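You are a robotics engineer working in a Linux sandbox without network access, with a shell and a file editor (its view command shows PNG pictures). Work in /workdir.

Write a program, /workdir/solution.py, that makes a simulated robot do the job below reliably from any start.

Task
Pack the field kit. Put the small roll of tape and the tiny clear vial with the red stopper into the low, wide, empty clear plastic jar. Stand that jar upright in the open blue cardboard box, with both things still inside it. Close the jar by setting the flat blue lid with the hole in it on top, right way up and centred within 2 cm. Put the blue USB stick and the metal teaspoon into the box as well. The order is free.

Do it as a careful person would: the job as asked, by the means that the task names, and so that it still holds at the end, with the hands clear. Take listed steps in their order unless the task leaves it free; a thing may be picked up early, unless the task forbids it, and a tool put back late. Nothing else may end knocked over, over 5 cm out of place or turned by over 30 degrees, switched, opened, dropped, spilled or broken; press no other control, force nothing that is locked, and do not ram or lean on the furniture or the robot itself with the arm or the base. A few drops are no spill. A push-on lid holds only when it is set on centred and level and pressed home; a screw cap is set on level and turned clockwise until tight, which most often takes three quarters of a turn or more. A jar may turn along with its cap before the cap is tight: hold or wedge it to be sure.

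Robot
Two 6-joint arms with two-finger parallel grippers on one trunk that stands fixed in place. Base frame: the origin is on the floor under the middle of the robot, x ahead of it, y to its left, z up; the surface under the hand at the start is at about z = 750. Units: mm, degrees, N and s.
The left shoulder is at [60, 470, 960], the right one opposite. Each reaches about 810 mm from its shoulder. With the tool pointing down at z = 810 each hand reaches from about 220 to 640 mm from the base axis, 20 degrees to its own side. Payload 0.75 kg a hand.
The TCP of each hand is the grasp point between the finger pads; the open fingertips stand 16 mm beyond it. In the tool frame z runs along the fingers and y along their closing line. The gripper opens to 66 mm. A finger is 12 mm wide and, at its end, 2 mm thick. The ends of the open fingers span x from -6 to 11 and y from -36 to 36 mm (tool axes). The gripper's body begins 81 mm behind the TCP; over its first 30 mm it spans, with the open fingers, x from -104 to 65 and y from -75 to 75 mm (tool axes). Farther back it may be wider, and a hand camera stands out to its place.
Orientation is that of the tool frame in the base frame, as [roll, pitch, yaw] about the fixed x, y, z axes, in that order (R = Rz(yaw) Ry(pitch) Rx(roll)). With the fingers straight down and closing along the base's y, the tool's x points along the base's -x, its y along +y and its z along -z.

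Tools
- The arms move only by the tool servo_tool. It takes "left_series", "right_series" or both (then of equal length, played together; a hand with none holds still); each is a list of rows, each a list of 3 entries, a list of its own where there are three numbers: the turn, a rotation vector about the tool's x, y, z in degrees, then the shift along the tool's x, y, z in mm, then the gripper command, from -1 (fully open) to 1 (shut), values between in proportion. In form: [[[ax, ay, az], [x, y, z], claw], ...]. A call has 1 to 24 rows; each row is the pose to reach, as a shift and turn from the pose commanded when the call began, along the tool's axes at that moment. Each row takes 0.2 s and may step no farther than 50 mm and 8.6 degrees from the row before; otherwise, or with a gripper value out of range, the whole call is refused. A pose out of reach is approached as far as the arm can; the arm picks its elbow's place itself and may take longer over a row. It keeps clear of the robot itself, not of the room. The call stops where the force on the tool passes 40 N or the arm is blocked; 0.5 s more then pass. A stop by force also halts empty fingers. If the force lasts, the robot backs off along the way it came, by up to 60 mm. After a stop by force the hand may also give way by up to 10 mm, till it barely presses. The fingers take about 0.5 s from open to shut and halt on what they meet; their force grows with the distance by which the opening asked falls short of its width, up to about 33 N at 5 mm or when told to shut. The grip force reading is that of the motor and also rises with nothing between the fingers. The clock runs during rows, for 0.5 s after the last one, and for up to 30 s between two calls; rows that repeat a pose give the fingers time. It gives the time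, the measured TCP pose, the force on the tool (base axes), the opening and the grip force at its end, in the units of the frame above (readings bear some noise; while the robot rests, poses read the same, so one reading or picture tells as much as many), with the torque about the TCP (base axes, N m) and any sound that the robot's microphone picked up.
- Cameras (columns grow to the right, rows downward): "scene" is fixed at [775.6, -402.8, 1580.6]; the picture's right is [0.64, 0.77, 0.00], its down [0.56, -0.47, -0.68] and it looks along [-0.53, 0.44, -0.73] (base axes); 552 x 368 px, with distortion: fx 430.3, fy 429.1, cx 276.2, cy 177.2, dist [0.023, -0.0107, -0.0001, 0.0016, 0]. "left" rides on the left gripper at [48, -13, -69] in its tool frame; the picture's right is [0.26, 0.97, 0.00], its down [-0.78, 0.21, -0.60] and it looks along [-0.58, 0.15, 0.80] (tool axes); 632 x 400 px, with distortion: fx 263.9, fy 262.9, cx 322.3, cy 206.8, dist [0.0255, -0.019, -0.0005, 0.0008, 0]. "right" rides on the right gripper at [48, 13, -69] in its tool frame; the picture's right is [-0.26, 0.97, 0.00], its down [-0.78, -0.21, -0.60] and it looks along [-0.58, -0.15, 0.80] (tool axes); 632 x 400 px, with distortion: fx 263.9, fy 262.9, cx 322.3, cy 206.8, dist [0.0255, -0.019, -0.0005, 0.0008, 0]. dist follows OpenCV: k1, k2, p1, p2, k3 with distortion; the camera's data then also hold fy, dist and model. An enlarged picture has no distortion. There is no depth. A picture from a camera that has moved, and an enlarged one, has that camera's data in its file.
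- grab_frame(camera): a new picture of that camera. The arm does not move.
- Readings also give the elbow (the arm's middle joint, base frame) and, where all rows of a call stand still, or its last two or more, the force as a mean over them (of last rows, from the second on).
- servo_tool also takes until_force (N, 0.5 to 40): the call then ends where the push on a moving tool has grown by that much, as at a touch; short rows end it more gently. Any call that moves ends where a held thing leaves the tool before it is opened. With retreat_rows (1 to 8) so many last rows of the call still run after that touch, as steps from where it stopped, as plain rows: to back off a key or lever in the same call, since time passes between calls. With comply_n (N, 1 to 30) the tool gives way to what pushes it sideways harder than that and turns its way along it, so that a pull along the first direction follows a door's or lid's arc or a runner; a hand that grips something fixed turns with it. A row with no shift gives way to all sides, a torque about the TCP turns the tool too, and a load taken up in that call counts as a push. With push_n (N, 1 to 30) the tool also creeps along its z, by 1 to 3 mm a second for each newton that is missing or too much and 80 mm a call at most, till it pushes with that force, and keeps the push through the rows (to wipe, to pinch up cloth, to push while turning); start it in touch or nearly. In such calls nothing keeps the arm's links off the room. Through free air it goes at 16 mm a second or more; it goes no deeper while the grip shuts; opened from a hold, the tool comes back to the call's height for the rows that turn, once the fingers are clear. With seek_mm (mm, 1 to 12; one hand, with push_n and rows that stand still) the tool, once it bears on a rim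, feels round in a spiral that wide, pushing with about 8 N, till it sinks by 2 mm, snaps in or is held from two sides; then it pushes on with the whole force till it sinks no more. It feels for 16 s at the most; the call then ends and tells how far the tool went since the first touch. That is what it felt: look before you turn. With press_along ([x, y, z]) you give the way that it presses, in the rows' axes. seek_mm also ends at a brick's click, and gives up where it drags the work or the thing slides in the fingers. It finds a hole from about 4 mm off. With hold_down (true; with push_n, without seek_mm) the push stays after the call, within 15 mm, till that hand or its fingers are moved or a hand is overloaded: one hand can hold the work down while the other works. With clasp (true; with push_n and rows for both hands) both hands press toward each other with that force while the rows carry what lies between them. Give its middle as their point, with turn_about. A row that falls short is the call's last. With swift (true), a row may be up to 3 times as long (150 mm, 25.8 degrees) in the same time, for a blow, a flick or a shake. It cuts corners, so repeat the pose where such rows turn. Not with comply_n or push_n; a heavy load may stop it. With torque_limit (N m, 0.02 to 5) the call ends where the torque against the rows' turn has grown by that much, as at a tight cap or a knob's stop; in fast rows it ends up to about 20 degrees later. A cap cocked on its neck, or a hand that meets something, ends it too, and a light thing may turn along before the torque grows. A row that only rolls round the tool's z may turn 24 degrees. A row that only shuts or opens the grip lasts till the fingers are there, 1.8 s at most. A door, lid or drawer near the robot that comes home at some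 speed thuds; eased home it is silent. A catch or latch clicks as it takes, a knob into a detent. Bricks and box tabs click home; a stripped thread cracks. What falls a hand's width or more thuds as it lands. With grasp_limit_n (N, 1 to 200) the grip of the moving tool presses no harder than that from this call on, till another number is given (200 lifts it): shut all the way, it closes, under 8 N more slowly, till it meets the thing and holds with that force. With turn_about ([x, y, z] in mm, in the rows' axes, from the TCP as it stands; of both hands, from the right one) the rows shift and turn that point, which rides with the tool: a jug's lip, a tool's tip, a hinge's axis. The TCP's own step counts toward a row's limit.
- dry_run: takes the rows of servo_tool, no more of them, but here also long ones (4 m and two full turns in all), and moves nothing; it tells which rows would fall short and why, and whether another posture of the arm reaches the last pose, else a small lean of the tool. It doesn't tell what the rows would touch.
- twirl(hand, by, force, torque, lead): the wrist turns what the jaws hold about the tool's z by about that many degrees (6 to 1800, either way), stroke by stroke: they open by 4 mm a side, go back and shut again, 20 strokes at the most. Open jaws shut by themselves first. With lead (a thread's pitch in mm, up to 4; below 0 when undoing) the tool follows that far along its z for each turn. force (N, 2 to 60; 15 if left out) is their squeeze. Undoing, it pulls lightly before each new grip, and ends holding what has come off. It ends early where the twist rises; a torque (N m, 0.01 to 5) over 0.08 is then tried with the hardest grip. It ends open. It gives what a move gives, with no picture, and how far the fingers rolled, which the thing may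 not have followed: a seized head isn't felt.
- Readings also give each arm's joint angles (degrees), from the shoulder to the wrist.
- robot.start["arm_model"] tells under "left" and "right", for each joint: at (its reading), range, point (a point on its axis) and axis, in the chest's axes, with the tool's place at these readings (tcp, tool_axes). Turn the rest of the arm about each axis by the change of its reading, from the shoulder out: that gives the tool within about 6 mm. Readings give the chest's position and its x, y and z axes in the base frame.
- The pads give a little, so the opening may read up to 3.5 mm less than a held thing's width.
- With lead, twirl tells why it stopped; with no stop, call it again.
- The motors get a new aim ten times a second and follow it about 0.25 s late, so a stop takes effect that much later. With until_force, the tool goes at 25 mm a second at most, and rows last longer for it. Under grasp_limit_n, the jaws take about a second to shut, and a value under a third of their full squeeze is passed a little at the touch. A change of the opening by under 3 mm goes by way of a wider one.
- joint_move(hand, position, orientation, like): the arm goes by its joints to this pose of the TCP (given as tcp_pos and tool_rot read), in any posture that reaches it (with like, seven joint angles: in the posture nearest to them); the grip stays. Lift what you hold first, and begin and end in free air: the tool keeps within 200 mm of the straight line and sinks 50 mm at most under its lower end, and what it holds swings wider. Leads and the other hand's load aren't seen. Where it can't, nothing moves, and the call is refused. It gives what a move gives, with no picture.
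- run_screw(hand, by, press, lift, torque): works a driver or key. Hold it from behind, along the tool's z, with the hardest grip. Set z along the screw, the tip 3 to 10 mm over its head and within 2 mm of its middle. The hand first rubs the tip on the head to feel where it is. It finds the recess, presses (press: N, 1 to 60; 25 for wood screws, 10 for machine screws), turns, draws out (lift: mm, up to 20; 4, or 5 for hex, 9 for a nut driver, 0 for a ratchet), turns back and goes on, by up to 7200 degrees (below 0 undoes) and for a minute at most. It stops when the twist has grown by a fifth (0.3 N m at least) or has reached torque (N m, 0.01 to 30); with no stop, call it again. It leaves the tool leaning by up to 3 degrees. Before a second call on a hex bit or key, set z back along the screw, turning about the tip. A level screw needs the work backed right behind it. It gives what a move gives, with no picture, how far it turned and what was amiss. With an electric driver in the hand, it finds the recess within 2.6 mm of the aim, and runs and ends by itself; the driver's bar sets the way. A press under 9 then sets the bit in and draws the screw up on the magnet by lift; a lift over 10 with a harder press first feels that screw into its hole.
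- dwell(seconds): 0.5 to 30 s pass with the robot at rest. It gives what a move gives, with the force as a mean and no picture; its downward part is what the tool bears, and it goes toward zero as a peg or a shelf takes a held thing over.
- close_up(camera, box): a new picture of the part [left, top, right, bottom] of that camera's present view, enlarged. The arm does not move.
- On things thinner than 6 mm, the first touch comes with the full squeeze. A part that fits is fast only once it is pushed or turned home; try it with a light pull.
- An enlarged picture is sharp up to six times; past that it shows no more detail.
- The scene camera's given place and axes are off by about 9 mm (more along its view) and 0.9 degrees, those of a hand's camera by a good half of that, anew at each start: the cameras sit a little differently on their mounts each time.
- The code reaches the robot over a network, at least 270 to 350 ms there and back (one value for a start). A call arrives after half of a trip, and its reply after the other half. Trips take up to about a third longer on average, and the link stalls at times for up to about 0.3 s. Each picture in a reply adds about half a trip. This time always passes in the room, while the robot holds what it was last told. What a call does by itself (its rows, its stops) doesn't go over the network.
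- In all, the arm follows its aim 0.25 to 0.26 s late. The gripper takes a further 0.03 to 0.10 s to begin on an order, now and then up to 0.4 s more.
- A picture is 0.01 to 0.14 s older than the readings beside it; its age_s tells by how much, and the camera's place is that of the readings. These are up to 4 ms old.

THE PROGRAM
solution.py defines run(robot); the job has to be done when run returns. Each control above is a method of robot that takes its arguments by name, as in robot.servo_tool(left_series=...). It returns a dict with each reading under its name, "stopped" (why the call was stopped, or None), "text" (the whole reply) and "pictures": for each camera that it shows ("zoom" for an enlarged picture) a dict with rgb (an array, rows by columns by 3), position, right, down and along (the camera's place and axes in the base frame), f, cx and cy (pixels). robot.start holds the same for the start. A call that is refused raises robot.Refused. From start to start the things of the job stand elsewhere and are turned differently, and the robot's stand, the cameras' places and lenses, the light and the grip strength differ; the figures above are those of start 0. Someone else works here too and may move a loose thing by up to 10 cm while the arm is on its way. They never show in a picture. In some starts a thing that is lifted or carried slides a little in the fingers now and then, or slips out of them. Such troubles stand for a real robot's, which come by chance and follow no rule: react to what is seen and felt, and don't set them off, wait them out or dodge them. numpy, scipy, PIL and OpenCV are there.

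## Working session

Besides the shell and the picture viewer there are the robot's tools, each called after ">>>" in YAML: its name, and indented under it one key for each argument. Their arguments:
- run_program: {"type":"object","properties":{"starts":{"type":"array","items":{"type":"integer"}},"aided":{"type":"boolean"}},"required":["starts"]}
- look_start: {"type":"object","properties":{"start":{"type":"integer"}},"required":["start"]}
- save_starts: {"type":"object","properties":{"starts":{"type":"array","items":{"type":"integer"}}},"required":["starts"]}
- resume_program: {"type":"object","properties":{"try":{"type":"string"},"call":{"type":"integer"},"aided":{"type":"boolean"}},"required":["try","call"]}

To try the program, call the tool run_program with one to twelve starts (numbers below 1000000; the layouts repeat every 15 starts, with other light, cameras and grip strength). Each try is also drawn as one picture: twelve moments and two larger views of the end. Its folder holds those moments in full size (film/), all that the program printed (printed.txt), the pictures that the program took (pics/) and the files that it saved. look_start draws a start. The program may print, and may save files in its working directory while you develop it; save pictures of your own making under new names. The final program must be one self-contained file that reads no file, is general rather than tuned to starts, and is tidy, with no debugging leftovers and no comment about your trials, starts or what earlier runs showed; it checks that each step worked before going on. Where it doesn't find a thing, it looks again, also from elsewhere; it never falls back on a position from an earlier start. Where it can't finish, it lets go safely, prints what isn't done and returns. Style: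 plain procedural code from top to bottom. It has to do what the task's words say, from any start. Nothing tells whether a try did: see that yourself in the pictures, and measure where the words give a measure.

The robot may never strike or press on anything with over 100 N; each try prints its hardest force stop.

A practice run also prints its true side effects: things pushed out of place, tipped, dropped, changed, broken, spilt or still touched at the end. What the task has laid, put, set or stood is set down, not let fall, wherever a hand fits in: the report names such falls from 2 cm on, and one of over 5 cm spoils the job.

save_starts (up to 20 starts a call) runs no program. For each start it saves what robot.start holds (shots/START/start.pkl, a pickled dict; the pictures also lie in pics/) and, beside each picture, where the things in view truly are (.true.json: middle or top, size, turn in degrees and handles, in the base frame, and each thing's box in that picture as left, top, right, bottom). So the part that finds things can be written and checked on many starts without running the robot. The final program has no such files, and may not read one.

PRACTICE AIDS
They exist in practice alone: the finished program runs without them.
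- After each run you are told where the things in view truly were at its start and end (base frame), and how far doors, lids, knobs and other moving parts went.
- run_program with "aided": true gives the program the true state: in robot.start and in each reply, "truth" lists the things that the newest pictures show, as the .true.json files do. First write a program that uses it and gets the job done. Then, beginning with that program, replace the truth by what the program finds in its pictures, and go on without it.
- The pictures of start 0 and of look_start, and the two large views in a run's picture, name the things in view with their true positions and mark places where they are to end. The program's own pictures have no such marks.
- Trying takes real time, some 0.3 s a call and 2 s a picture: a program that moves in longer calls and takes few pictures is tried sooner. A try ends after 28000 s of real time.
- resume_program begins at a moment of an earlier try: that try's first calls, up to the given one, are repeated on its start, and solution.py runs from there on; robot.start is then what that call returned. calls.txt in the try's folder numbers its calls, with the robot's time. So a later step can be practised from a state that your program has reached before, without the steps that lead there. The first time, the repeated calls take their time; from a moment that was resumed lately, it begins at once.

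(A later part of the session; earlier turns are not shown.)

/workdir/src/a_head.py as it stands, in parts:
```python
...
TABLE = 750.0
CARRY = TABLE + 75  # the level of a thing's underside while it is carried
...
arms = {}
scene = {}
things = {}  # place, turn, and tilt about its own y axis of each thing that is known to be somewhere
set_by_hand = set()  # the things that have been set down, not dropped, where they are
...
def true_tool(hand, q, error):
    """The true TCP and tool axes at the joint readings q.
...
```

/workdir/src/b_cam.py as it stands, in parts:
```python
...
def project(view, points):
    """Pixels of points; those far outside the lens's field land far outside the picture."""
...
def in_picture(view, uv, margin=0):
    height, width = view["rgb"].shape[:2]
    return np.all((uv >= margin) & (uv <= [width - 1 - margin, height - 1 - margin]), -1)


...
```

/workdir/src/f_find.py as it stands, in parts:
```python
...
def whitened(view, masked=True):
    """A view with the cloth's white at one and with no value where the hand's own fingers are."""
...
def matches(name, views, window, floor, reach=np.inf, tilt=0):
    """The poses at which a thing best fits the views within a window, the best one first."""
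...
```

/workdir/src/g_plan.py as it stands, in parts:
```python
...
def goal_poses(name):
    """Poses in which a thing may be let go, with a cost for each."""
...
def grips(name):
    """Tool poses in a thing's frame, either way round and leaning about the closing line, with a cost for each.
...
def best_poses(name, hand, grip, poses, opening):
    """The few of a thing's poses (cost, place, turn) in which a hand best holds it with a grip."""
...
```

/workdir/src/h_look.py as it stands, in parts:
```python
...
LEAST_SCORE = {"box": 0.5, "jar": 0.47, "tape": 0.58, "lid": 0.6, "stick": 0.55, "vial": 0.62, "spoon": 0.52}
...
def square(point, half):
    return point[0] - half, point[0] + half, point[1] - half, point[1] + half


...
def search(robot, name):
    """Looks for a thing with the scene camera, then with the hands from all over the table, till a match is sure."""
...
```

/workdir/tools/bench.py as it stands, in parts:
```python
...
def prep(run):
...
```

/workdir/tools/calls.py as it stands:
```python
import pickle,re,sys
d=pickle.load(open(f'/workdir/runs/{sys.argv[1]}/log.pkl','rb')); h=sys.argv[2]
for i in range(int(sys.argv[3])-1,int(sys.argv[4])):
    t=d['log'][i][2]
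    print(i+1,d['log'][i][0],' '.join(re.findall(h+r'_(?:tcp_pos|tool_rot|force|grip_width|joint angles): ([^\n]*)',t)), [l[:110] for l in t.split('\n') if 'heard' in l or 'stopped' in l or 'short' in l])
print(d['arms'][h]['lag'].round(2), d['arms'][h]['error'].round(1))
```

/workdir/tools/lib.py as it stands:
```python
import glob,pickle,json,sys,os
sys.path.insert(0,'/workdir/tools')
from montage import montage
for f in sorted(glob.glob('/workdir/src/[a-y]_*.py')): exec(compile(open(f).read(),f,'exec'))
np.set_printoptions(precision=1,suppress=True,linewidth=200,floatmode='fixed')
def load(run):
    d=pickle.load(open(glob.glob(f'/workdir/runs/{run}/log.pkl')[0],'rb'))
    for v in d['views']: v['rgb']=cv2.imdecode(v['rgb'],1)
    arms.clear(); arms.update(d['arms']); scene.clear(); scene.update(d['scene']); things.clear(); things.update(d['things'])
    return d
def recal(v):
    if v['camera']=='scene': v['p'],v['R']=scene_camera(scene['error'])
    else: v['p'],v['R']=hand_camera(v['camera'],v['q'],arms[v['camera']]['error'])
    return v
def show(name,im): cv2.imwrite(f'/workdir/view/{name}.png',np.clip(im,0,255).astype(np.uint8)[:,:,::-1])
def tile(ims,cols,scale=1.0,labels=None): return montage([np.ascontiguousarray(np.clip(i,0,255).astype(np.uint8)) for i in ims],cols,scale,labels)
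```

View /workdir/view/a.png

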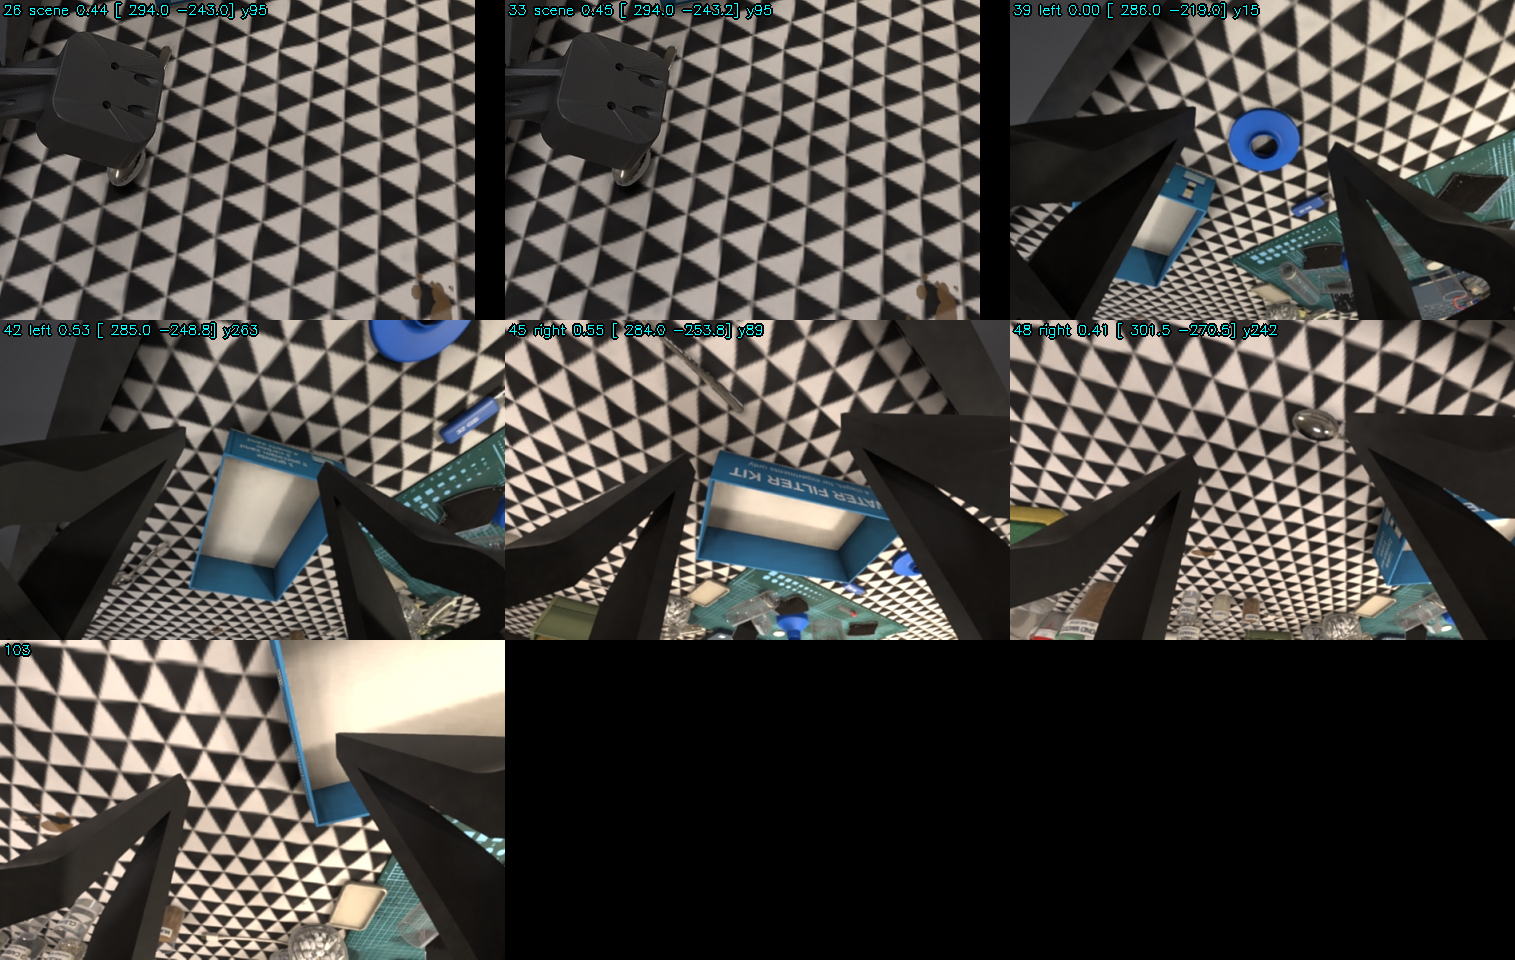

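```bash
cd /workdir/tools; python3 calls.py 019_start77 right 107 110 | cut -c1-170 | head -4;  python3 calls.py 019_start77 left 434 446 | cut -c1-150 | head -13; python3 - <<'E'
from bench import *
d=prep('019_start77'); V=d['views']
ns=[198,199,200,201,204,205]
for n in ns+[206]:
    v=V[n]; print(n,v['call'],v['stack'][1],{k:(t['at'],round(t['yaw'])) for k,t in v['things'].items() if k in('box','stick')})
    if v['camera']=='scene': print('   ',[(round(m['score'],2),m['at'][:2],round(m['yaw'])) for m in matches('box',[whitened(v)],square(v['things']['box']['at'],280),TABLE,130)[:3]])
show('a',tile([V[n]['rgb'] for n in ns],3,0.8,[str(n) for n in ns]))
import json
T={}
for f in glob.glob('../shots/0/pics/*.true.json'):
    for t in json.load(open(f))['things']: T[(t['name'],tuple(t.get('centre',[0])))]=t
for k,t in T.items():
    if 'foot_top_z' in t and t['foot_top_z'][1]>800 and t['centre'][0]<850: print(t['name'],t['centre'],t['size'] if 'size' in t else '',t['foot_top_z'])
E
```

```text
107 grab_frame  []
108 servo_tool [721.8, -448.7, 861.1] [-178.3, -24.8, -24.5] [20.2, 3.0, 3.5] 66.1 [5.0, 58.2, 0.0, 36.6, -11.7, 62.9, -147.7] []
109 servo_tool [716.0, -446.4, 842.0] [-170.7, -21.6, -43.5] [-28.3, -2.2, -3.3] 66.1 [4.9, 58.2, 0.0, 39.9, -10.9, 60.8, -129.8] ['stopped in row 11 (right hand): the fo
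110 grab_frame  []
434 servo_tool [423.2, 144.6, 844.0] [-176.6, 0.4, 94.3] [0.7, -1.0, -1.0] 16.9 [40.8, 35.5, 0.0, 79.4, 2.9, 67.3, -46.1] []
435 servo_tool [308.4, -37.7, 843.2] [-176.4, 1.2, 64.9] [-4.7, 9.2, -3.1] 16.9 [62.8, 53.4, 0.0, 45.9, 3.1, 82.9, -52.8] []
436 close_up  []
437 servo_tool [377.5, -21.8, 847.3] [-176.6, -0.3, 102.2] [11.2, -16.7, 3.9] 16.9 [56.1, 60.7, 0.0, 30.7, 3.0, 90.1, -21.8] []
438 close_up  []
439 grab_frame  []
440 servo_tool [378.0, -20.0, 842.7] [-176.7, -0.6, 102.3] [2.4, -2.6, -0.7] 16.9 [56.0, 60.7, 0.0, 31.8, 2.9, 89.3, -21.8] ['stopped in row 5 (left h
441 joint_move [378.0, -19.6, 842.8] [-176.6, -0.7, 102.3] [-10.6, 14.7, -3.2] 16.9 [56.0, 60.7, 0.0, 31.7, 2.9, 89.5, -21.8] []
442 servo_tool [378.4, -18.8, 832.3] [-176.7, -0.6, 102.6] [4.3, -7.3, -0.5] 16.9 [56.0, 60.5, 0.0, 34.1, 2.8, 87.2, -21.6] ['stopped in row 5 (left h
443 servo_tool [376.1, -19.8, 811.1] [-176.4, -1.1, 102.5] [-11.2, 17.1, -3.4] 16.9 [56.1, 62.2, 0.0, 34.9, 3.0, 85.3, -21.7] []
444 servo_tool [376.3, -19.1, 809.5] [-176.3, -1.0, 102.5] [7.7, -11.1, -1.8] 16.9 [56.1, 62.0, 0.0, 35.5, 3.1, 84.9, -21.8] []
445 servo_tool [375.9, -18.0, 811.7] [-176.4, -1.1, 102.5] [-8.5, 12.5, -4.6] 16.9 [56.1, 61.5, 0.0, 36.1, 3.0, 84.7, -21.8] []
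446 servo_tool [376.3, -19.6, 813.2] [-176.5, -0.5, 102.5] [17.3, -24.6, -0.7] 16.9 [56.1, 61.2, 0.0, 36.4, 3.1, 84.2, -21.8] []
198 436 check_box {'box': (array([299.1, -40.1, 750.0]), 110), 'stick': (array([426.0, 145.0, 750.0]), 91)}
    [(np.float64(0.88), array([357.6, -76.1]), 112), (np.float64(0.58), array([363.1, -89.9]), 112), (np.float64(0.57), array([ 371.6, -110.6]), 112)]
199 438 check_box {'box': (array([357.6, -76.1, 750.0]), 112), 'stick': (array([426.0, 145.0, 750.0]), 91)}
    [(np.float64(0.86), array([357.6, -76.1]), 112), (np.float64(0.57), array([ 371.6, -110.6]), 112), (np.float64(0.57), array([363.4, -90.4]), 112)]
200 439 check_grip {'box': (array([357.6, -76.1, 750.0]), 112), 'stick': (array([426.0, 145.0, 750.0]), 91)}
201 455 look_around {'box': (array([357.6, -76.1, 750.0]), 112), 'stick': (array([373.4, -20.5, 764.9]), 100)}
204 482 check_box {'box': (array([357.6, -76.1, 750.0]), 112), 'stick': (array([375.9, -19.2, 752.0]), 99)}
    [(np.float64(0.88), array([365.1, -70.6]), 108), (np.float64(0.56), array([371.6, -89.9]), 108), (np.float64(0.55), array([ 377.4, -106.9]), 108)]
205 484 check_box {'box': (array([365.1, -70.6, 750.0]), 108), 'stick': (array([386.8, -14.9, 752.0]), 96)}
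    [(np.float64(0.88), array([365.4, -70.6]), 108), (np.float64(0.55), array([371.6, -89.6]), 108), (np.float64(0.54), array([ 377.1, -106.4]), 108)]
206 485 check_grip {'box': (array([365.1, -70.6, 750.0]), 108), 'stick': (array([386.8, -14.9, 752.0]), 96)}
collecting jar [615.0, 232.0, 778.0] [72.0, 72.0, 50.0] [753.0, 803.0]
open kit box [323.0, -43.0, 776.0] [200.0, 120.0, 52.0] [750.0, 802.0]
```

View /workdir/view/a.png

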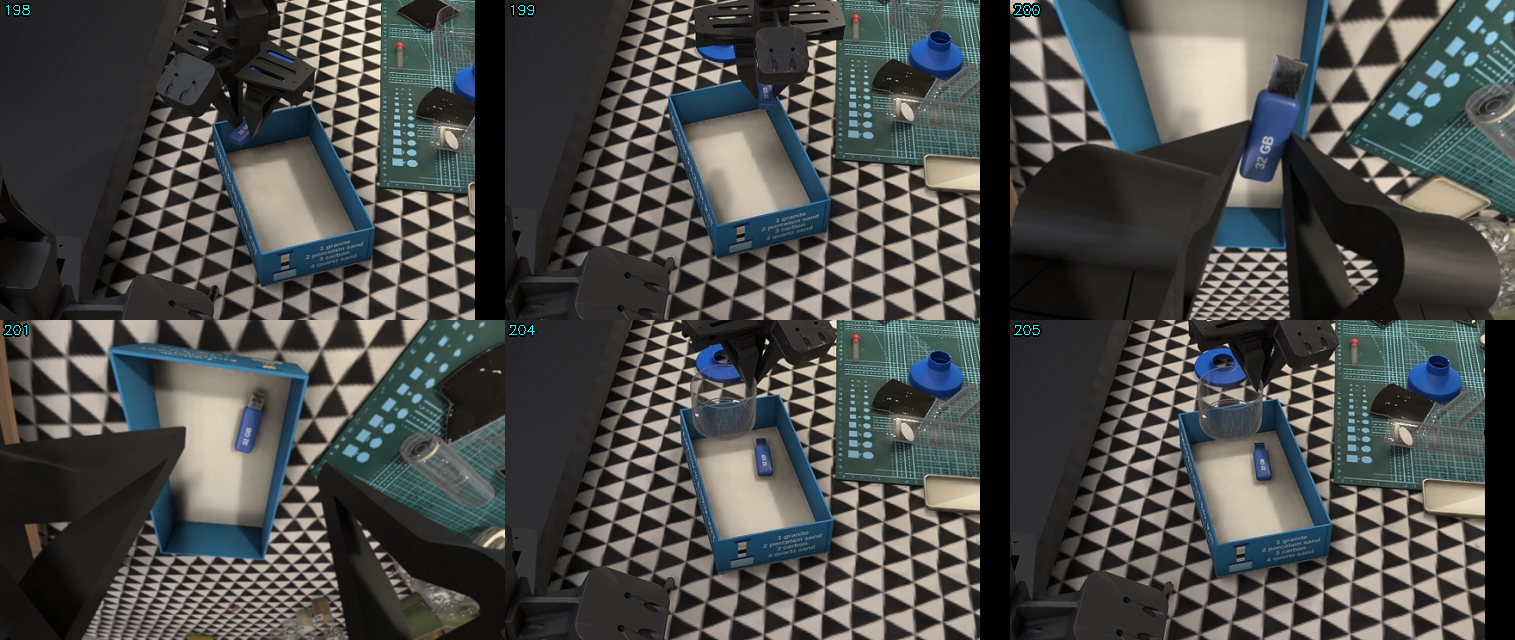

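```bash
cd /workdir/tools; sed -n '/pack lid/,$p' ../runs/019_start74/trace.txt | grep -v "sighted_anywhere lid = None" | cut -c1-130 | head -48; python3 calls.py 019_start74 left 296 304 | cut -c1-150 | head -9; python3 - <<'E'
from bench import *
d=prep('019_start74'); V=d['views']
ns=[v['n'] for v in V if v['call']>298 and v['camera']!='scene'][:7]
sc=[v['n'] for v in V if v['call']>302 and v['camera']=='scene' and in_picture(v,project(v,np.array([188,-91,783.])),10)][:1]
show('a',tile([V[n]['rgb'] for n in sc+ns[:5]],3,0.8,['%d %s'%(n,V[n]['stack'][2]) for n in sc+ns[:5]]))
E
```

```text
> pack lid call 276
 plan lid = cost 0 left lean 0 tip 0 y150 
 sighted lid = 0.98 [243.2 134.5 750.0] y0 d[-0.8  0.2  0.0] v69
 lower left = True w54.1 miss[ 0.2 -0.8  1.7]
 sighted lid = 1.00 [243.0 134.8 750.0] y0 d[-0.2  0.2  0.0] v70
 lower left = True w54.1 miss[-0.3 -0.3  0.6]
 pick_up lid left = True w31.3
 best_end left = [263.6 -59.7 801.0] y144 
 !! stopped 302 servo_tool stopped in row 19 (left hand): the held thing left the tool; the commanded pose is now the measured one
 sighted jar = 0.57 [262.9 -59.2 752.0] y0 d[-0.8  0.5  0.0] v72
 take_home left = False 
 > put_aside left call 303
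  best_end left = [260.0  60.0 750.0] y90 
  let_go left = None w65.9
  forget lid = None 
> pack lid call 305
 > search_askew lid call 305
  ASKEW lid 0.65 [176.7 -91.3 786.1] y1 t68
 plan lid = cost 36 right lean -30 tip 0 y1 
 forget lid = None 
 lower right = True w53.9 miss[-0.7  0.2  1.4]
 forget lid = None 
 pick_up lid right = False w66.1
> pack lid call 350
 > search_askew lid call 350
  ASKEW lid 0.65 [176.9 -90.6 786.1] y0 t68
 plan lid = cost 36 right lean -30 tip 0 y0 
 forget lid = None 
 lower right = True w54.7 miss[-0.1 -0.1  2.0]
 forget lid = None 
 pick_up lid right = False w66.0
> pack lid call 391
 > search_askew lid call 391
  ASKEW lid 0.66 [176.9 -90.1 786.1] y0 t68
 plan lid = cost 36 right lean -30 tip 0 y0 
 forget lid = None 
 lower right = True w53.9 miss[-0.1  0.7  1.9]
 forget lid = None 
 pick_up lid right = False w66.0
> pack lid call 432
 > search_askew lid call 432
  ASKEW lid 0.67 [177.2 -89.6 786.1] y0 t68
 plan lid = cost 36 right lean -30 tip 0 y0 
 forget lid = None 
 lower right = True w54.1 miss[-0.4  0.2  1.9]
 forget lid = None 
 pick_up lid right = False w66.2
> pack lid call 475
296 servo_tool [253.1, 126.3, 787.9] [-176.6, 0.7, 154.0] [0.5, -0.4, -3.1] 54.1 [59.4, 25.1, 0.0, 111.9, 3.7, 40.6, 30.6] []
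297 servo_tool [252.9, 126.7, 778.0] [-176.6, 0.6, 154.3] [0.4, -0.7, -1.1] 54.1 [59.4, 26.4, 0.0, 112.1, 3.9, 39.2, 30.7] []
298 servo_tool [252.8, 126.5, 778.2] [-176.6, 0.6, 154.0] [0.2, -2.1, -0.5] 31.3 [59.4, 26.4, 0.0, 112.1, 4.0, 39.2, 30.4] []
299 servo_tool [251.8, 126.4, 853.8] [-176.2, 0.7, 153.5] [0.5, -2.6, -0.8] 31.3 [59.4, 16.5, 0.0, 109.8, 3.6, 51.1, 30.6] []
300 servo_tool [272.2, -66.2, 851.0] [-175.9, -0.2, 146.3] [-7.2, 15.1, -2.4] 31.3 [67.2, 52.0, 0.0, 47.2, 3.6, 78.8, 32.8] []
301 close_up  []
302 servo_tool [159.8, -79.3, 908.1] [-178.7, 6.5, 86.2] [-0.5, 1.9, 1.7] 0.1 [78.6, 40.7, 0.0, 57.3, 3.0, 76.1, -15.9] ['stopped in row 19 (left hand
303 grab_frame  []
304 servo_tool [161.2, -79.4, 908.0] [-178.8, 6.6, 86.1] [3.3, -17.7, 6.1] 12.2 [78.5, 40.7, 0.0, 57.4, 3.0, 75.9, -16.0] []
```

View /workdir/view/a.png

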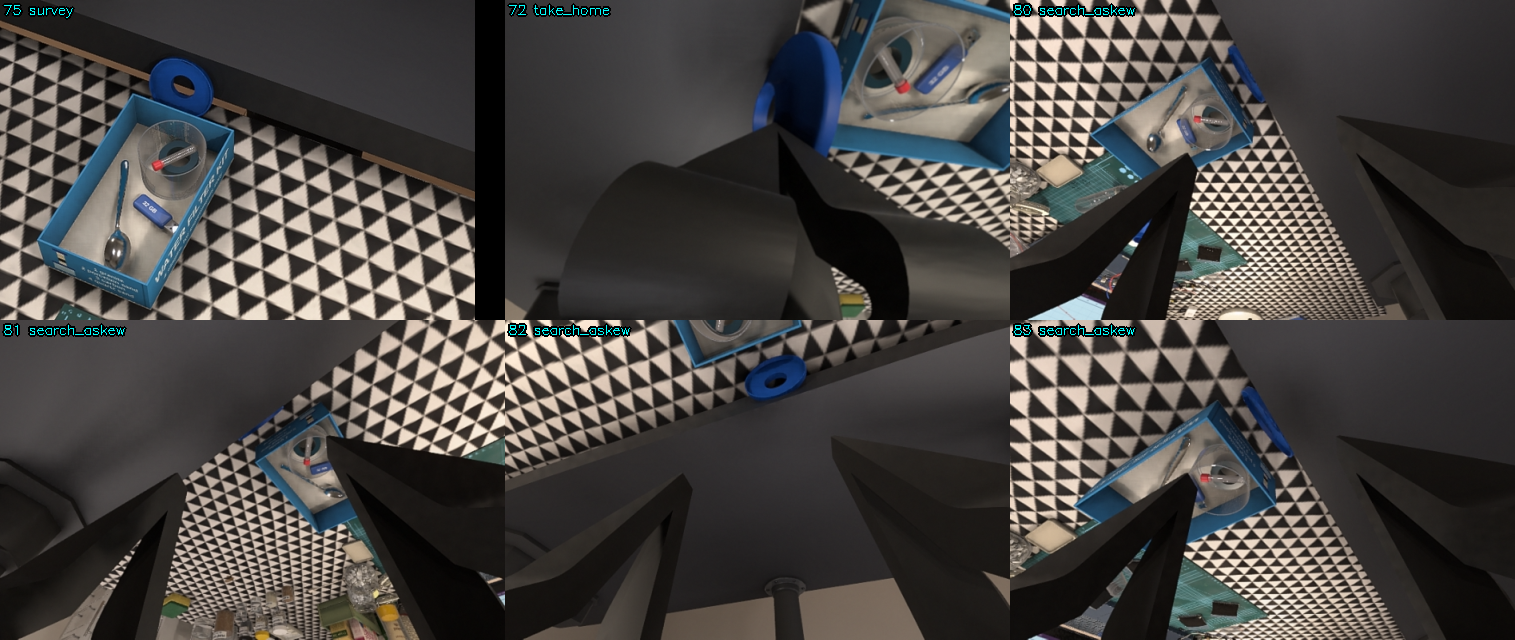

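```bash
cd /workdir/tools; cat > t43.py <<'E'
import pickle,glob,re,numpy as np
def val(t,k):
    m=re.search(k+r': ([^\n]*)',t or ''); return eval(m.group(1)) if m else None
tot={}
for f in sorted(glob.glob('../runs/0*/log.pkl')):
    r=f.split('/')[2]
    if r[:3] in('001','002','003','013','014'): continue
    d=pickle.load(open(f,'rb')); held={}
    for i,(n,kw,t) in enumerate(d['log']):
        tm=val(t,'time_s')
        for h in('left','right'):
            w=val(t,h+'_grip_width'); p=val(t,h+'_tcp_pos'); F=val(t,h+'_gripper_force')
            if w is None: continue
            if h in held:
                H=held[h]; H['d']+=np.linalg.norm(np.subtract(p,H['p'])); H['p']=p; H['ws'].append(w)
                slip='left the tool' in t and h+' hand' in t
                if slip or abs(w-H['w'])>4:
                    k=round(H['w']); k='jar' if k<4 else 'spoon' if k<7 else 'vial' if k<9 else 'tape' if k<13 else 'stick' if k<20 else 'lid'
                    T=tot.setdefault(k,[0,0,0]); T[0]+=1; T[1]+=tm-H['t']; T[2]+=H['d']
                    if slip or w<H['w']-4: print(r,h,k,'call',i+1,'held %.1fs %.0fmm'%(tm-H['t'],H['d']),'F',H['F'],H['ws'],'z %.0f'%p[2],re.findall(r'row \d+',t)[:1])
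                    del held[h]
            elif F and F>8 and 1<w<40: held[h]=dict(t=tm,w=w,p=p,d=0,ws=[w],F=F)
for k,T in tot.items(): print(k,T[0],'%.0fs %.0fmm'%(T[1]/T[0],T[2]/T[0]))
E
python3 t43.py
```

```text
005_start5 left vial call 281 held 2.0s 12mm F 23.1 [8.3, 0.0] z 796 ['row 4']
005_start5 left vial call 318 held 3.6s 69mm F 24.9 [7.0, 0.0] z 850 ['row 11']
011_start40 right lid call 287 held 8.9s 298mm F 19.2 [31.5, 31.5, 31.5, 8.6] z 887 ['row 7']
011_start41 right spoon call 79 held 3.2s 73mm F 21.2 [4.8, 0.2] z 841 ['row 12']
012_start39 left lid call 440 held 9.8s 252mm F 18.1 [31.0, 31.0, 31.0, 7.5] z 862 ['row 14']
012_start40 right lid call 620 held 5.6s 170mm F 17.9 [31.0, 31.0, 8.9] z 861 ['row 8']
018_start55 left lid call 306 held 28.2s 526mm F 18.9 [31.1, 31.0, 31.0, 31.0, 31.0, 31.0, 31.0, 31.0, 9.2] z 834 ['row 5']
019_start73 right spoon call 86 held 2.9s 77mm F 20.4 [5.3, 0.0] z 844 ['row 10']
019_start73 left lid call 325 held 11.6s 229mm F 17.8 [31.6, 31.6, 31.0, 8.4] z 850 ['row 10']
019_start74 left lid call 302 held 13.9s 396mm F 18.2 [31.3, 31.3, 31.3, 0.1] z 908 ['row 19']
spoon 62 32s 338mm
stick 59 34s 366mm
jar 55 37s 540mm
tape 54 35s 518mm
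vial 58 28s 411mm
lid 67 31s 449mm
```

```bash
cd /workdir/tools; cat > t44.py <<'E'
import glob,re
for f in sorted(glob.glob('../runs/01[1589]*/trace.txt'),key=lambda f:int(f.split('start')[1].split('/')[0])):
    L=open(f).read().split('\n'); out=[]; cur=None
    for i,l in enumerate(L):
        m=re.search(r'pick_up (\w+) \w+ = True w([\d.]+)',l)
        if m: cur=m.group(1); w0=float(m.group(2)); s=''
        if cur and 'sighted '+cur in l and 'take_home' not in L[i-1] and 'lower' in L[i+1]+L[i+2] and 'lower' not in L[i-1]:
            m=re.search(r'= ([\d.]+).*d\[(.*)\]',l); s='%.0f'%(sum(float(x)**2 for x in m.group(2).split())**.5) if m else '-'
        if 'held thing left' in l: out.append(cur.upper()+'!!')
        if 'let_go' in l and cur:
            m=re.search(r'w([\d.]+) miss\[(.*)\]',L[i-1])
            if m: out.append('%s %s z%+.0f%s'%(cur[:2],s,float(m.group(2).split()[2]),' w%+.1f'%(float(m.group(1))-w0) if abs(float(m.group(1))-w0)>0.5 else ''))
            cur=None
    print(f.split('/')[2][9:],' | '.join(out))
E
python3 t44.py
```

```text
38 sp - z-1 | st - z+2 | ja 8 z+7 | ta - z-0 | vi 1 z-0 | li 1 z+1
39 sp - z+0 | st 0 z+1 | ja 3 z+3 | vi 1 z-1
40 sp - z+1 | st 1 z+2 | ja - z+6 | ta - z-1 | vi 2 z+1 | LID!!Traceback (most recent call last):
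  File "/workdir/tools/t44.py", line 9, in <module>
    if 'held thing left' in l: out.append(cur.upper()+'!!')
                                          ^^^^^^^^^
AttributeError: 'NoneType' object has no attribute 'upper'
```

```bash
cd /workdir/tools; sed -i "s/out.append(cur.upper()+'!!')/out.append(str(cur).upper()+'!!')/" t44.py; python3 t44.py | cut -c1-150
```

```text
38 sp - z-1 | st - z+2 | ja 8 z+7 | ta - z-0 | vi 1 z-0 | li 1 z+1
39 sp - z+0 | st 0 z+1 | ja 3 z+3 | vi 1 z-1
40 sp - z+1 | st 1 z+2 | ja - z+6 | ta - z-1 | vi 2 z+1 | LID!!
41 NONE!! | sp - z+1 | st 1 z+2 | ja - z+2 | ta - z-1 | vi 3 z+0 | li 1 z-0
42 sp - z-0 | st 1 z+2 | ja - z+2 | ta - z+0 | vi 0 z+3 | li 1 z+1
43 sp - z-0 | st - z+0 | ja 3 z+2 | ta - z-1 | vi 1 z+2 | li 0 z-1
44 sp - z+1 | st 2 z+2 | ja 1 z-1 | ta - z-2 | vi 2 z+0 | li  z+0 | li  z-0
45 sp - z+1 | st 1 z+2 | ja 4 z+2 | ta - z-1 | vi 2 z+1 | li 1 z+2
46 sp - z+0 | st 1 z+1 | ja 3 z+0 | ta - z-1 | vi 1 z-0 | li 1 z-1
47 sp - z+0 | st 1 z-1 | ja 4 z+1 | ta - z-2 | vi 1 z-0 | li 0 z+1
48 sp - z+1 | st 1 z+1 | ja - z+1 | ta - z-0 | vi 1 z+1 | li 0 z-0
49 sp - z+1 | st 1 z+4 | ja - z+4 | ta 2 z+0 | vi 1 z-2 | li 0 z+3
50 sp - z+0 | st 4 z+5 | ja - z+2 | ta - z+1 | vi 3 z+0 | li 2 z+1
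51 sp - z+2 | st - z+1 | ja 1 z+1 | vi 0 z+0 | li 1 z+2
52 sp - z+0 | st 0 z+1 | ja  z-0 | ja - z+1 | ta 1 z+0 | vi 2 z-1 | li 1 z-1
53 sp - z-0 | st - z+0 | ja 4 z-0 | ta - z+4 | vi 1 z-0 | li 1 z+0
54 sp - z+0 | st 1 z+2 | ja 4 z+3 | ta - z-2 | vi 1 z-0 | li 0 z-3
55 sp - z-0 | st 1 z+3 | ja 3 z+3 | ta 2 z+0 | vi 1 z+1 | LID!! | li  z+4 w-0.8 | li 1 z+2
56 sp - z+1 | st 1 z+3 | ja - z+0 | ta - z-3 | vi 1 z-2 | li 1 z+1
57 sp - z-0 | st - z+1 | ja 4 z+1 | ta - z-0 | vi 1 z-1 | li 1 z-0
58 sp - z-0 | st 1 z+3 | ja 4 z+1 | ta - z+1 | vi 1 z+0 | li 1 z-1
59 sp - z-1 | st - z-2 | ja 2 z+1 | ta - z-1 | vi 2 z-0 | li 0 z-4
60 sp - z+1 | st 1 z+1 | ja - z+2 | ta - z-1 | vi 2 z+0 | li 1 z+1
61 sp - z+2 | st - z+0 | ja 2 z+2 | ta 1 z-0 | vi 1 z+1 | li 0 z+3 w-0.8
62 sp - z-0 | st 0 z+4 | ja 1 z+0 | ta - z-3 | vi 1 z-1 | li 1 z+2
63 sp - z+0 | st 1 z+1 | ja 1 z+0 | ta - z-1 | vi 1 z-1 | li 1 z+1
64 sp - z-0 | st 0 z-0 | ja - z+1 | ta - z-6 | vi 1 z-1 | li 1 z+1
65 sp - z+0 | st - z+2 | ja - z-1 | ta - z-2 | vi 2 z-1 | li 0 z+2
66 sp - z+1 | st 1 z+0 | ja 1 z-1 | ta - z-2 | vi 1 z-1 | li 1 z+2
67 sp - z+1 | st 1 z+1 | ja - z+2 | ta 1 z-0 | vi 1 z+0 | li - z+5 w-0.8
68 sp - z+1 | st - z+4 | ja 1 z+5 | ta - z+2 | vi 2 z+4 | li 3 z+2
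69 sp - z+0 | st 0 z+2 | ja 1 z-0 | ta - z+0 | vi 1 z-3 | li 1 z-0
70 sp - z-0 | st - z+2 | ja 2 z+1 | ta 0 z-2 | vi - z-2 | li 1 z+2
71 sp - z+1 | st 0 z+3 | ja - z+2 | ta 1 z-3 | vi 1 z+4 | li 0 z+0
72 sp - z-0 | st 4 z+2 | ja 5 z+4 | ta - z+6 | vi 2 z-0 | li 1 z+1
73 NONE!! | sp - z+1 | st - z+2 | ja 5 z+3 | ta - z+4 | vi 3 z+3 | LID!! | li  z+3 | li 2 z-0
74 sp - z+1 | st 1 z+1 | ja 3 z+5 w-0.7 | ta - z-2 | vi 2 z-0 | LID!!
75 sp - z+0 | st 12 z+1 | ja 3 z+2 | ta - z+0 | vi 1 z+0 | li 0 z+3
76 sp - z+3 | st - z-1 | ja 4 z+4 | ta - z-1 | vi 1 z-0 | li 0 z-1
77 st  z-1 | ja - z+1 | ja - z+1 | ja - z+2 | ta - z+2 | vi 1 z-2 | li 1 z+0
78 sp - z+0 | st 0 z+2 | ja - z+2 | ta - z-1 | vi 1 z+0 | li 0 z+1
```

```bash
cd /workdir/tools; cat > t45.py <<'E'
from bench import *
d=prep('019_start74'); v=[w for w in d['views'] if w['n']==72][0]
v=dict(v,width=31.)
w=whitened(v); p,R=true_tool('left',v['q'],arms['left']['error'])
ok=~np.isnan(w['rgb'][...,0]); ok=ok.astype(np.uint8)
a=np.radians(np.arange(0,360,6)); ring=np.c_[np.cos(a),np.sin(a),0*a]
lid=project(v,p+(ring*40+[3,0,20])@R.T).astype(np.int32); cv2.fillConvexPoly(ok,lid,0)
def share(o):
    s=[]
    for r,dz in ((35.5,0),(33,48)):
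        uv=project(v,p+(ring*r+o+[0,0,dz])@R.T); i=in_picture(v,uv,4)
        s.append(ok[uv[i,1].astype(int),uv[i,0].astype(int)].sum()/len(a))
    return s
for z in (48,60,70):
    print('z',z,'y=',list(range(-120,121,20)))
    for x in (50,35,20,5,-80,-100,-120):
        print('%4d'%x,' '.join('%2.0f/%2.0f'%tuple(np.minimum(99,100*np.array(share(np.array([x,y,z]))))) for y in range(-120,121,20)))
g=next(g for g,c in grips('lid') if c==0); print(g[0], CARRY+g[0][2]-802)
E
python3 t45.py; grep -h -A1 "best_end" ../runs/01[589]*/trace.txt | grep "sighted jar" | awk '{print $4}' | sort -n | awk '{printf "%s ",$1} NR==24{exit}'
```

```text
z 48 y= [-120, -100, -80, -60, -40, -20, 0, 20, 40, 60, 80, 100, 120]
  50 15/13 25/22 30/30 37/33 18/20 13/15 17/15 20/20 35/28 50/42 55/65 52/80 45/87
  35 25/35 38/40 45/43 32/30 22/20 17/17 18/15 23/22 37/33 55/52 78/77 68/99 55/99
  20 33/48 47/53 58/50 38/33 28/27 23/22 20/18 35/33 57/43 65/53 83/67 83/83 67/99
   5 43/63 57/68 57/53 38/47 37/47 38/28  0/ 0 27/ 0 42/22 48/43 58/58 80/75 72/99
 -80 28/43 13/33  0/23  0/ 2 23/ 0 32/ 8 43/17 63/22 47/27 45/18 30/15  0/ 0  0/ 7
-100  0/22  0/ 0  0/ 0  0/ 0 28/12 48/20 67/32 99/48 73/43 57/33 40/30 18/20  0/ 0
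-120  0/ 0  0/ 0  0/ 0  0/ 0 28/22 48/30 67/40 99/68 87/72 63/48 47/50 30/32  0/ 0
z 60 y= [-120, -100, -80, -60, -40, -20, 0, 20, 40, 60, 80, 100, 120]
  50 18/13 25/23 30/30 33/33 17/20 15/17 15/15 20/20 32/27 45/40 62/60 57/80 55/92
  35 30/35 40/40 45/43 30/30 22/18 17/18 18/15 23/20 35/32 53/48 82/73 82/95 65/99
  20 38/50 55/53 53/48 37/33 27/25 22/22 20/20 32/33 52/40 63/50 78/62 99/78 78/99
   5 48/63 68/68 60/53 43/45 38/47 37/28  0/ 0 17/ 0 43/18 50/38 58/55 87/70 99/99
 -80 32/47 20/38  0/28  0/13 17/ 0 27/ 0 38/ 0 57/ 0 42/ 3 35/12 30/10  0/ 0  0/17
-100  0/28  0/15  0/ 0  0/ 0 28/ 7 37/13 48/25 80/35 62/37 57/28 40/23 20/17  0/ 0
-120  0/ 0  0/ 0  0/ 0  0/ 0 28/17 48/23 67/35 99/57 90/58 63/43 48/37 30/33  0/ 0
z 70 y= [-120, -100, -80, -60, -40, -20, 0, 20, 40, 60, 80, 100, 120]
  50 18/13 25/23 30/30 33/33 17/20 17/17 15/15 20/20 32/27 42/40 70/58 60/80 58/92
  35 35/33 40/40 45/43 30/30 20/18 15/18 17/15 23/20 33/30 50/47 78/70 99/88 72/99
  20 43/50 53/53 48/48 35/32 25/25 22/22 18/20 30/33 50/40 60/48 75/60 99/75 92/99
   5 53/63 68/70 57/52 47/43 38/45 35/28  0/ 0 10/ 0 37/13 52/35 62/52 88/67 99/88
 -80 37/52 25/42  8/30  0/15 13/ 0 22/ 0 35/ 0 55/ 0 38/ 0 30/ 3 27/ 3  0/10  0/22
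-100 10/32  0/22  0/ 0  0/ 0 23/ 2 32/ 8 43/17 72/18 52/28 45/23 40/18 20/13  0/ 0
-120  0/ 0  0/ 0  0/ 0  0/ 0 28/12 48/20 65/30 99/47 92/52 65/38 50/33 33/27  0/ 0
[ 3.0  0.0 24.5] 47.5
None None None None None None None None None None None None None None None None None None None None None None None None 
```

```bash
cd /workdir/tools; python3 - <<'E'
from bench import *
d=prep('019_start77'); v=d['views'][199]; things.clear(); things.update(v['things']); set_by_hand.clear()
g=next(g for g,c in grips('stick') if c==0)
for g in [g for g,c in grips('stick') if c==0]: print([(round(c),a.round(),round(y)) for c,a,y in best_poses('stick','left',g,goal_poses('stick'),22)[:2]])
print(scene['p'])
import re
S={}
for f in glob.glob('../runs/01[1589]*/trace.txt'):
    L=open(f).read().split('\n')
    for i,l in enumerate(L):
        m=re.match(r' sighted (\w+) = ([\d.]+)',l)
        if m and 'start77' not in f and (' plan ' in L[i-1] or 'take_home' in L[i-1] or 'take_home' in L[i-2]): S.setdefault(m.group(1)+(' before' if ' plan ' in L[i-1] else ' after'),[]).append(float(m.group(2)))
for k in sorted(S): print(k,len(S[k]),sorted(S[k])[:8],'sure>',round(LEAST_SCORE[k.split()[0]]+.1,2))
E
```

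```text
[(84, array([369.0,  -7.0, 766.0]), 304), (89, array([375.0, -22.0, 766.0]), 460)]
[(92, array([375.0, -22.0, 766.0]), 460), (100, array([378.0, -29.0, 766.0]), 280)]
[ 403.0 -697.2 1465.3]
jar after 119 [0.57, 0.58, 0.58, 0.59, 0.59, 0.59, 0.6, 0.61] sure> 0.57
jar before 40 [0.53, 0.65, 0.66, 0.67, 0.68, 0.69, 0.73, 0.73] sure> 0.57
lid after 36 [0.7, 0.77, 0.79, 0.79, 0.79, 0.81, 0.82, 0.83] sure> 0.7
lid before 47 [0.78, 0.91, 0.94, 0.95, 0.95, 0.95, 0.96, 0.96] sure> 0.7
spoon after 40 [0.75, 0.84, 0.86, 0.9, 0.9, 0.93, 0.93, 0.94] sure> 0.62
spoon before 46 [0.6, 0.62, 0.63, 0.63, 0.65, 0.65, 0.66, 0.66] sure> 0.62
stick after 40 [0.56, 0.63, 0.68, 0.72, 0.73, 0.73, 0.74, 0.74] sure> 0.65
stick before 42 [0.7, 0.71, 0.76, 0.77, 0.77, 0.77, 0.77, 0.78] sure> 0.65
tape after 39 [0.65, 0.75, 0.77, 0.78, 0.81, 0.83, 0.84, 0.87] sure> 0.68
tape before 43 [0.6, 0.69, 0.7, 0.75, 0.78, 0.79, 0.8, 0.81] sure> 0.68
vial after 40 [0.67, 0.78, 0.84, 0.88, 0.88, 0.9, 0.94, 0.94] sure> 0.72
vial before 40 [1.0, 1.0, 1.0, 1.0, 1.0, 1.0, 1.0, 1.0] sure> 0.72
```

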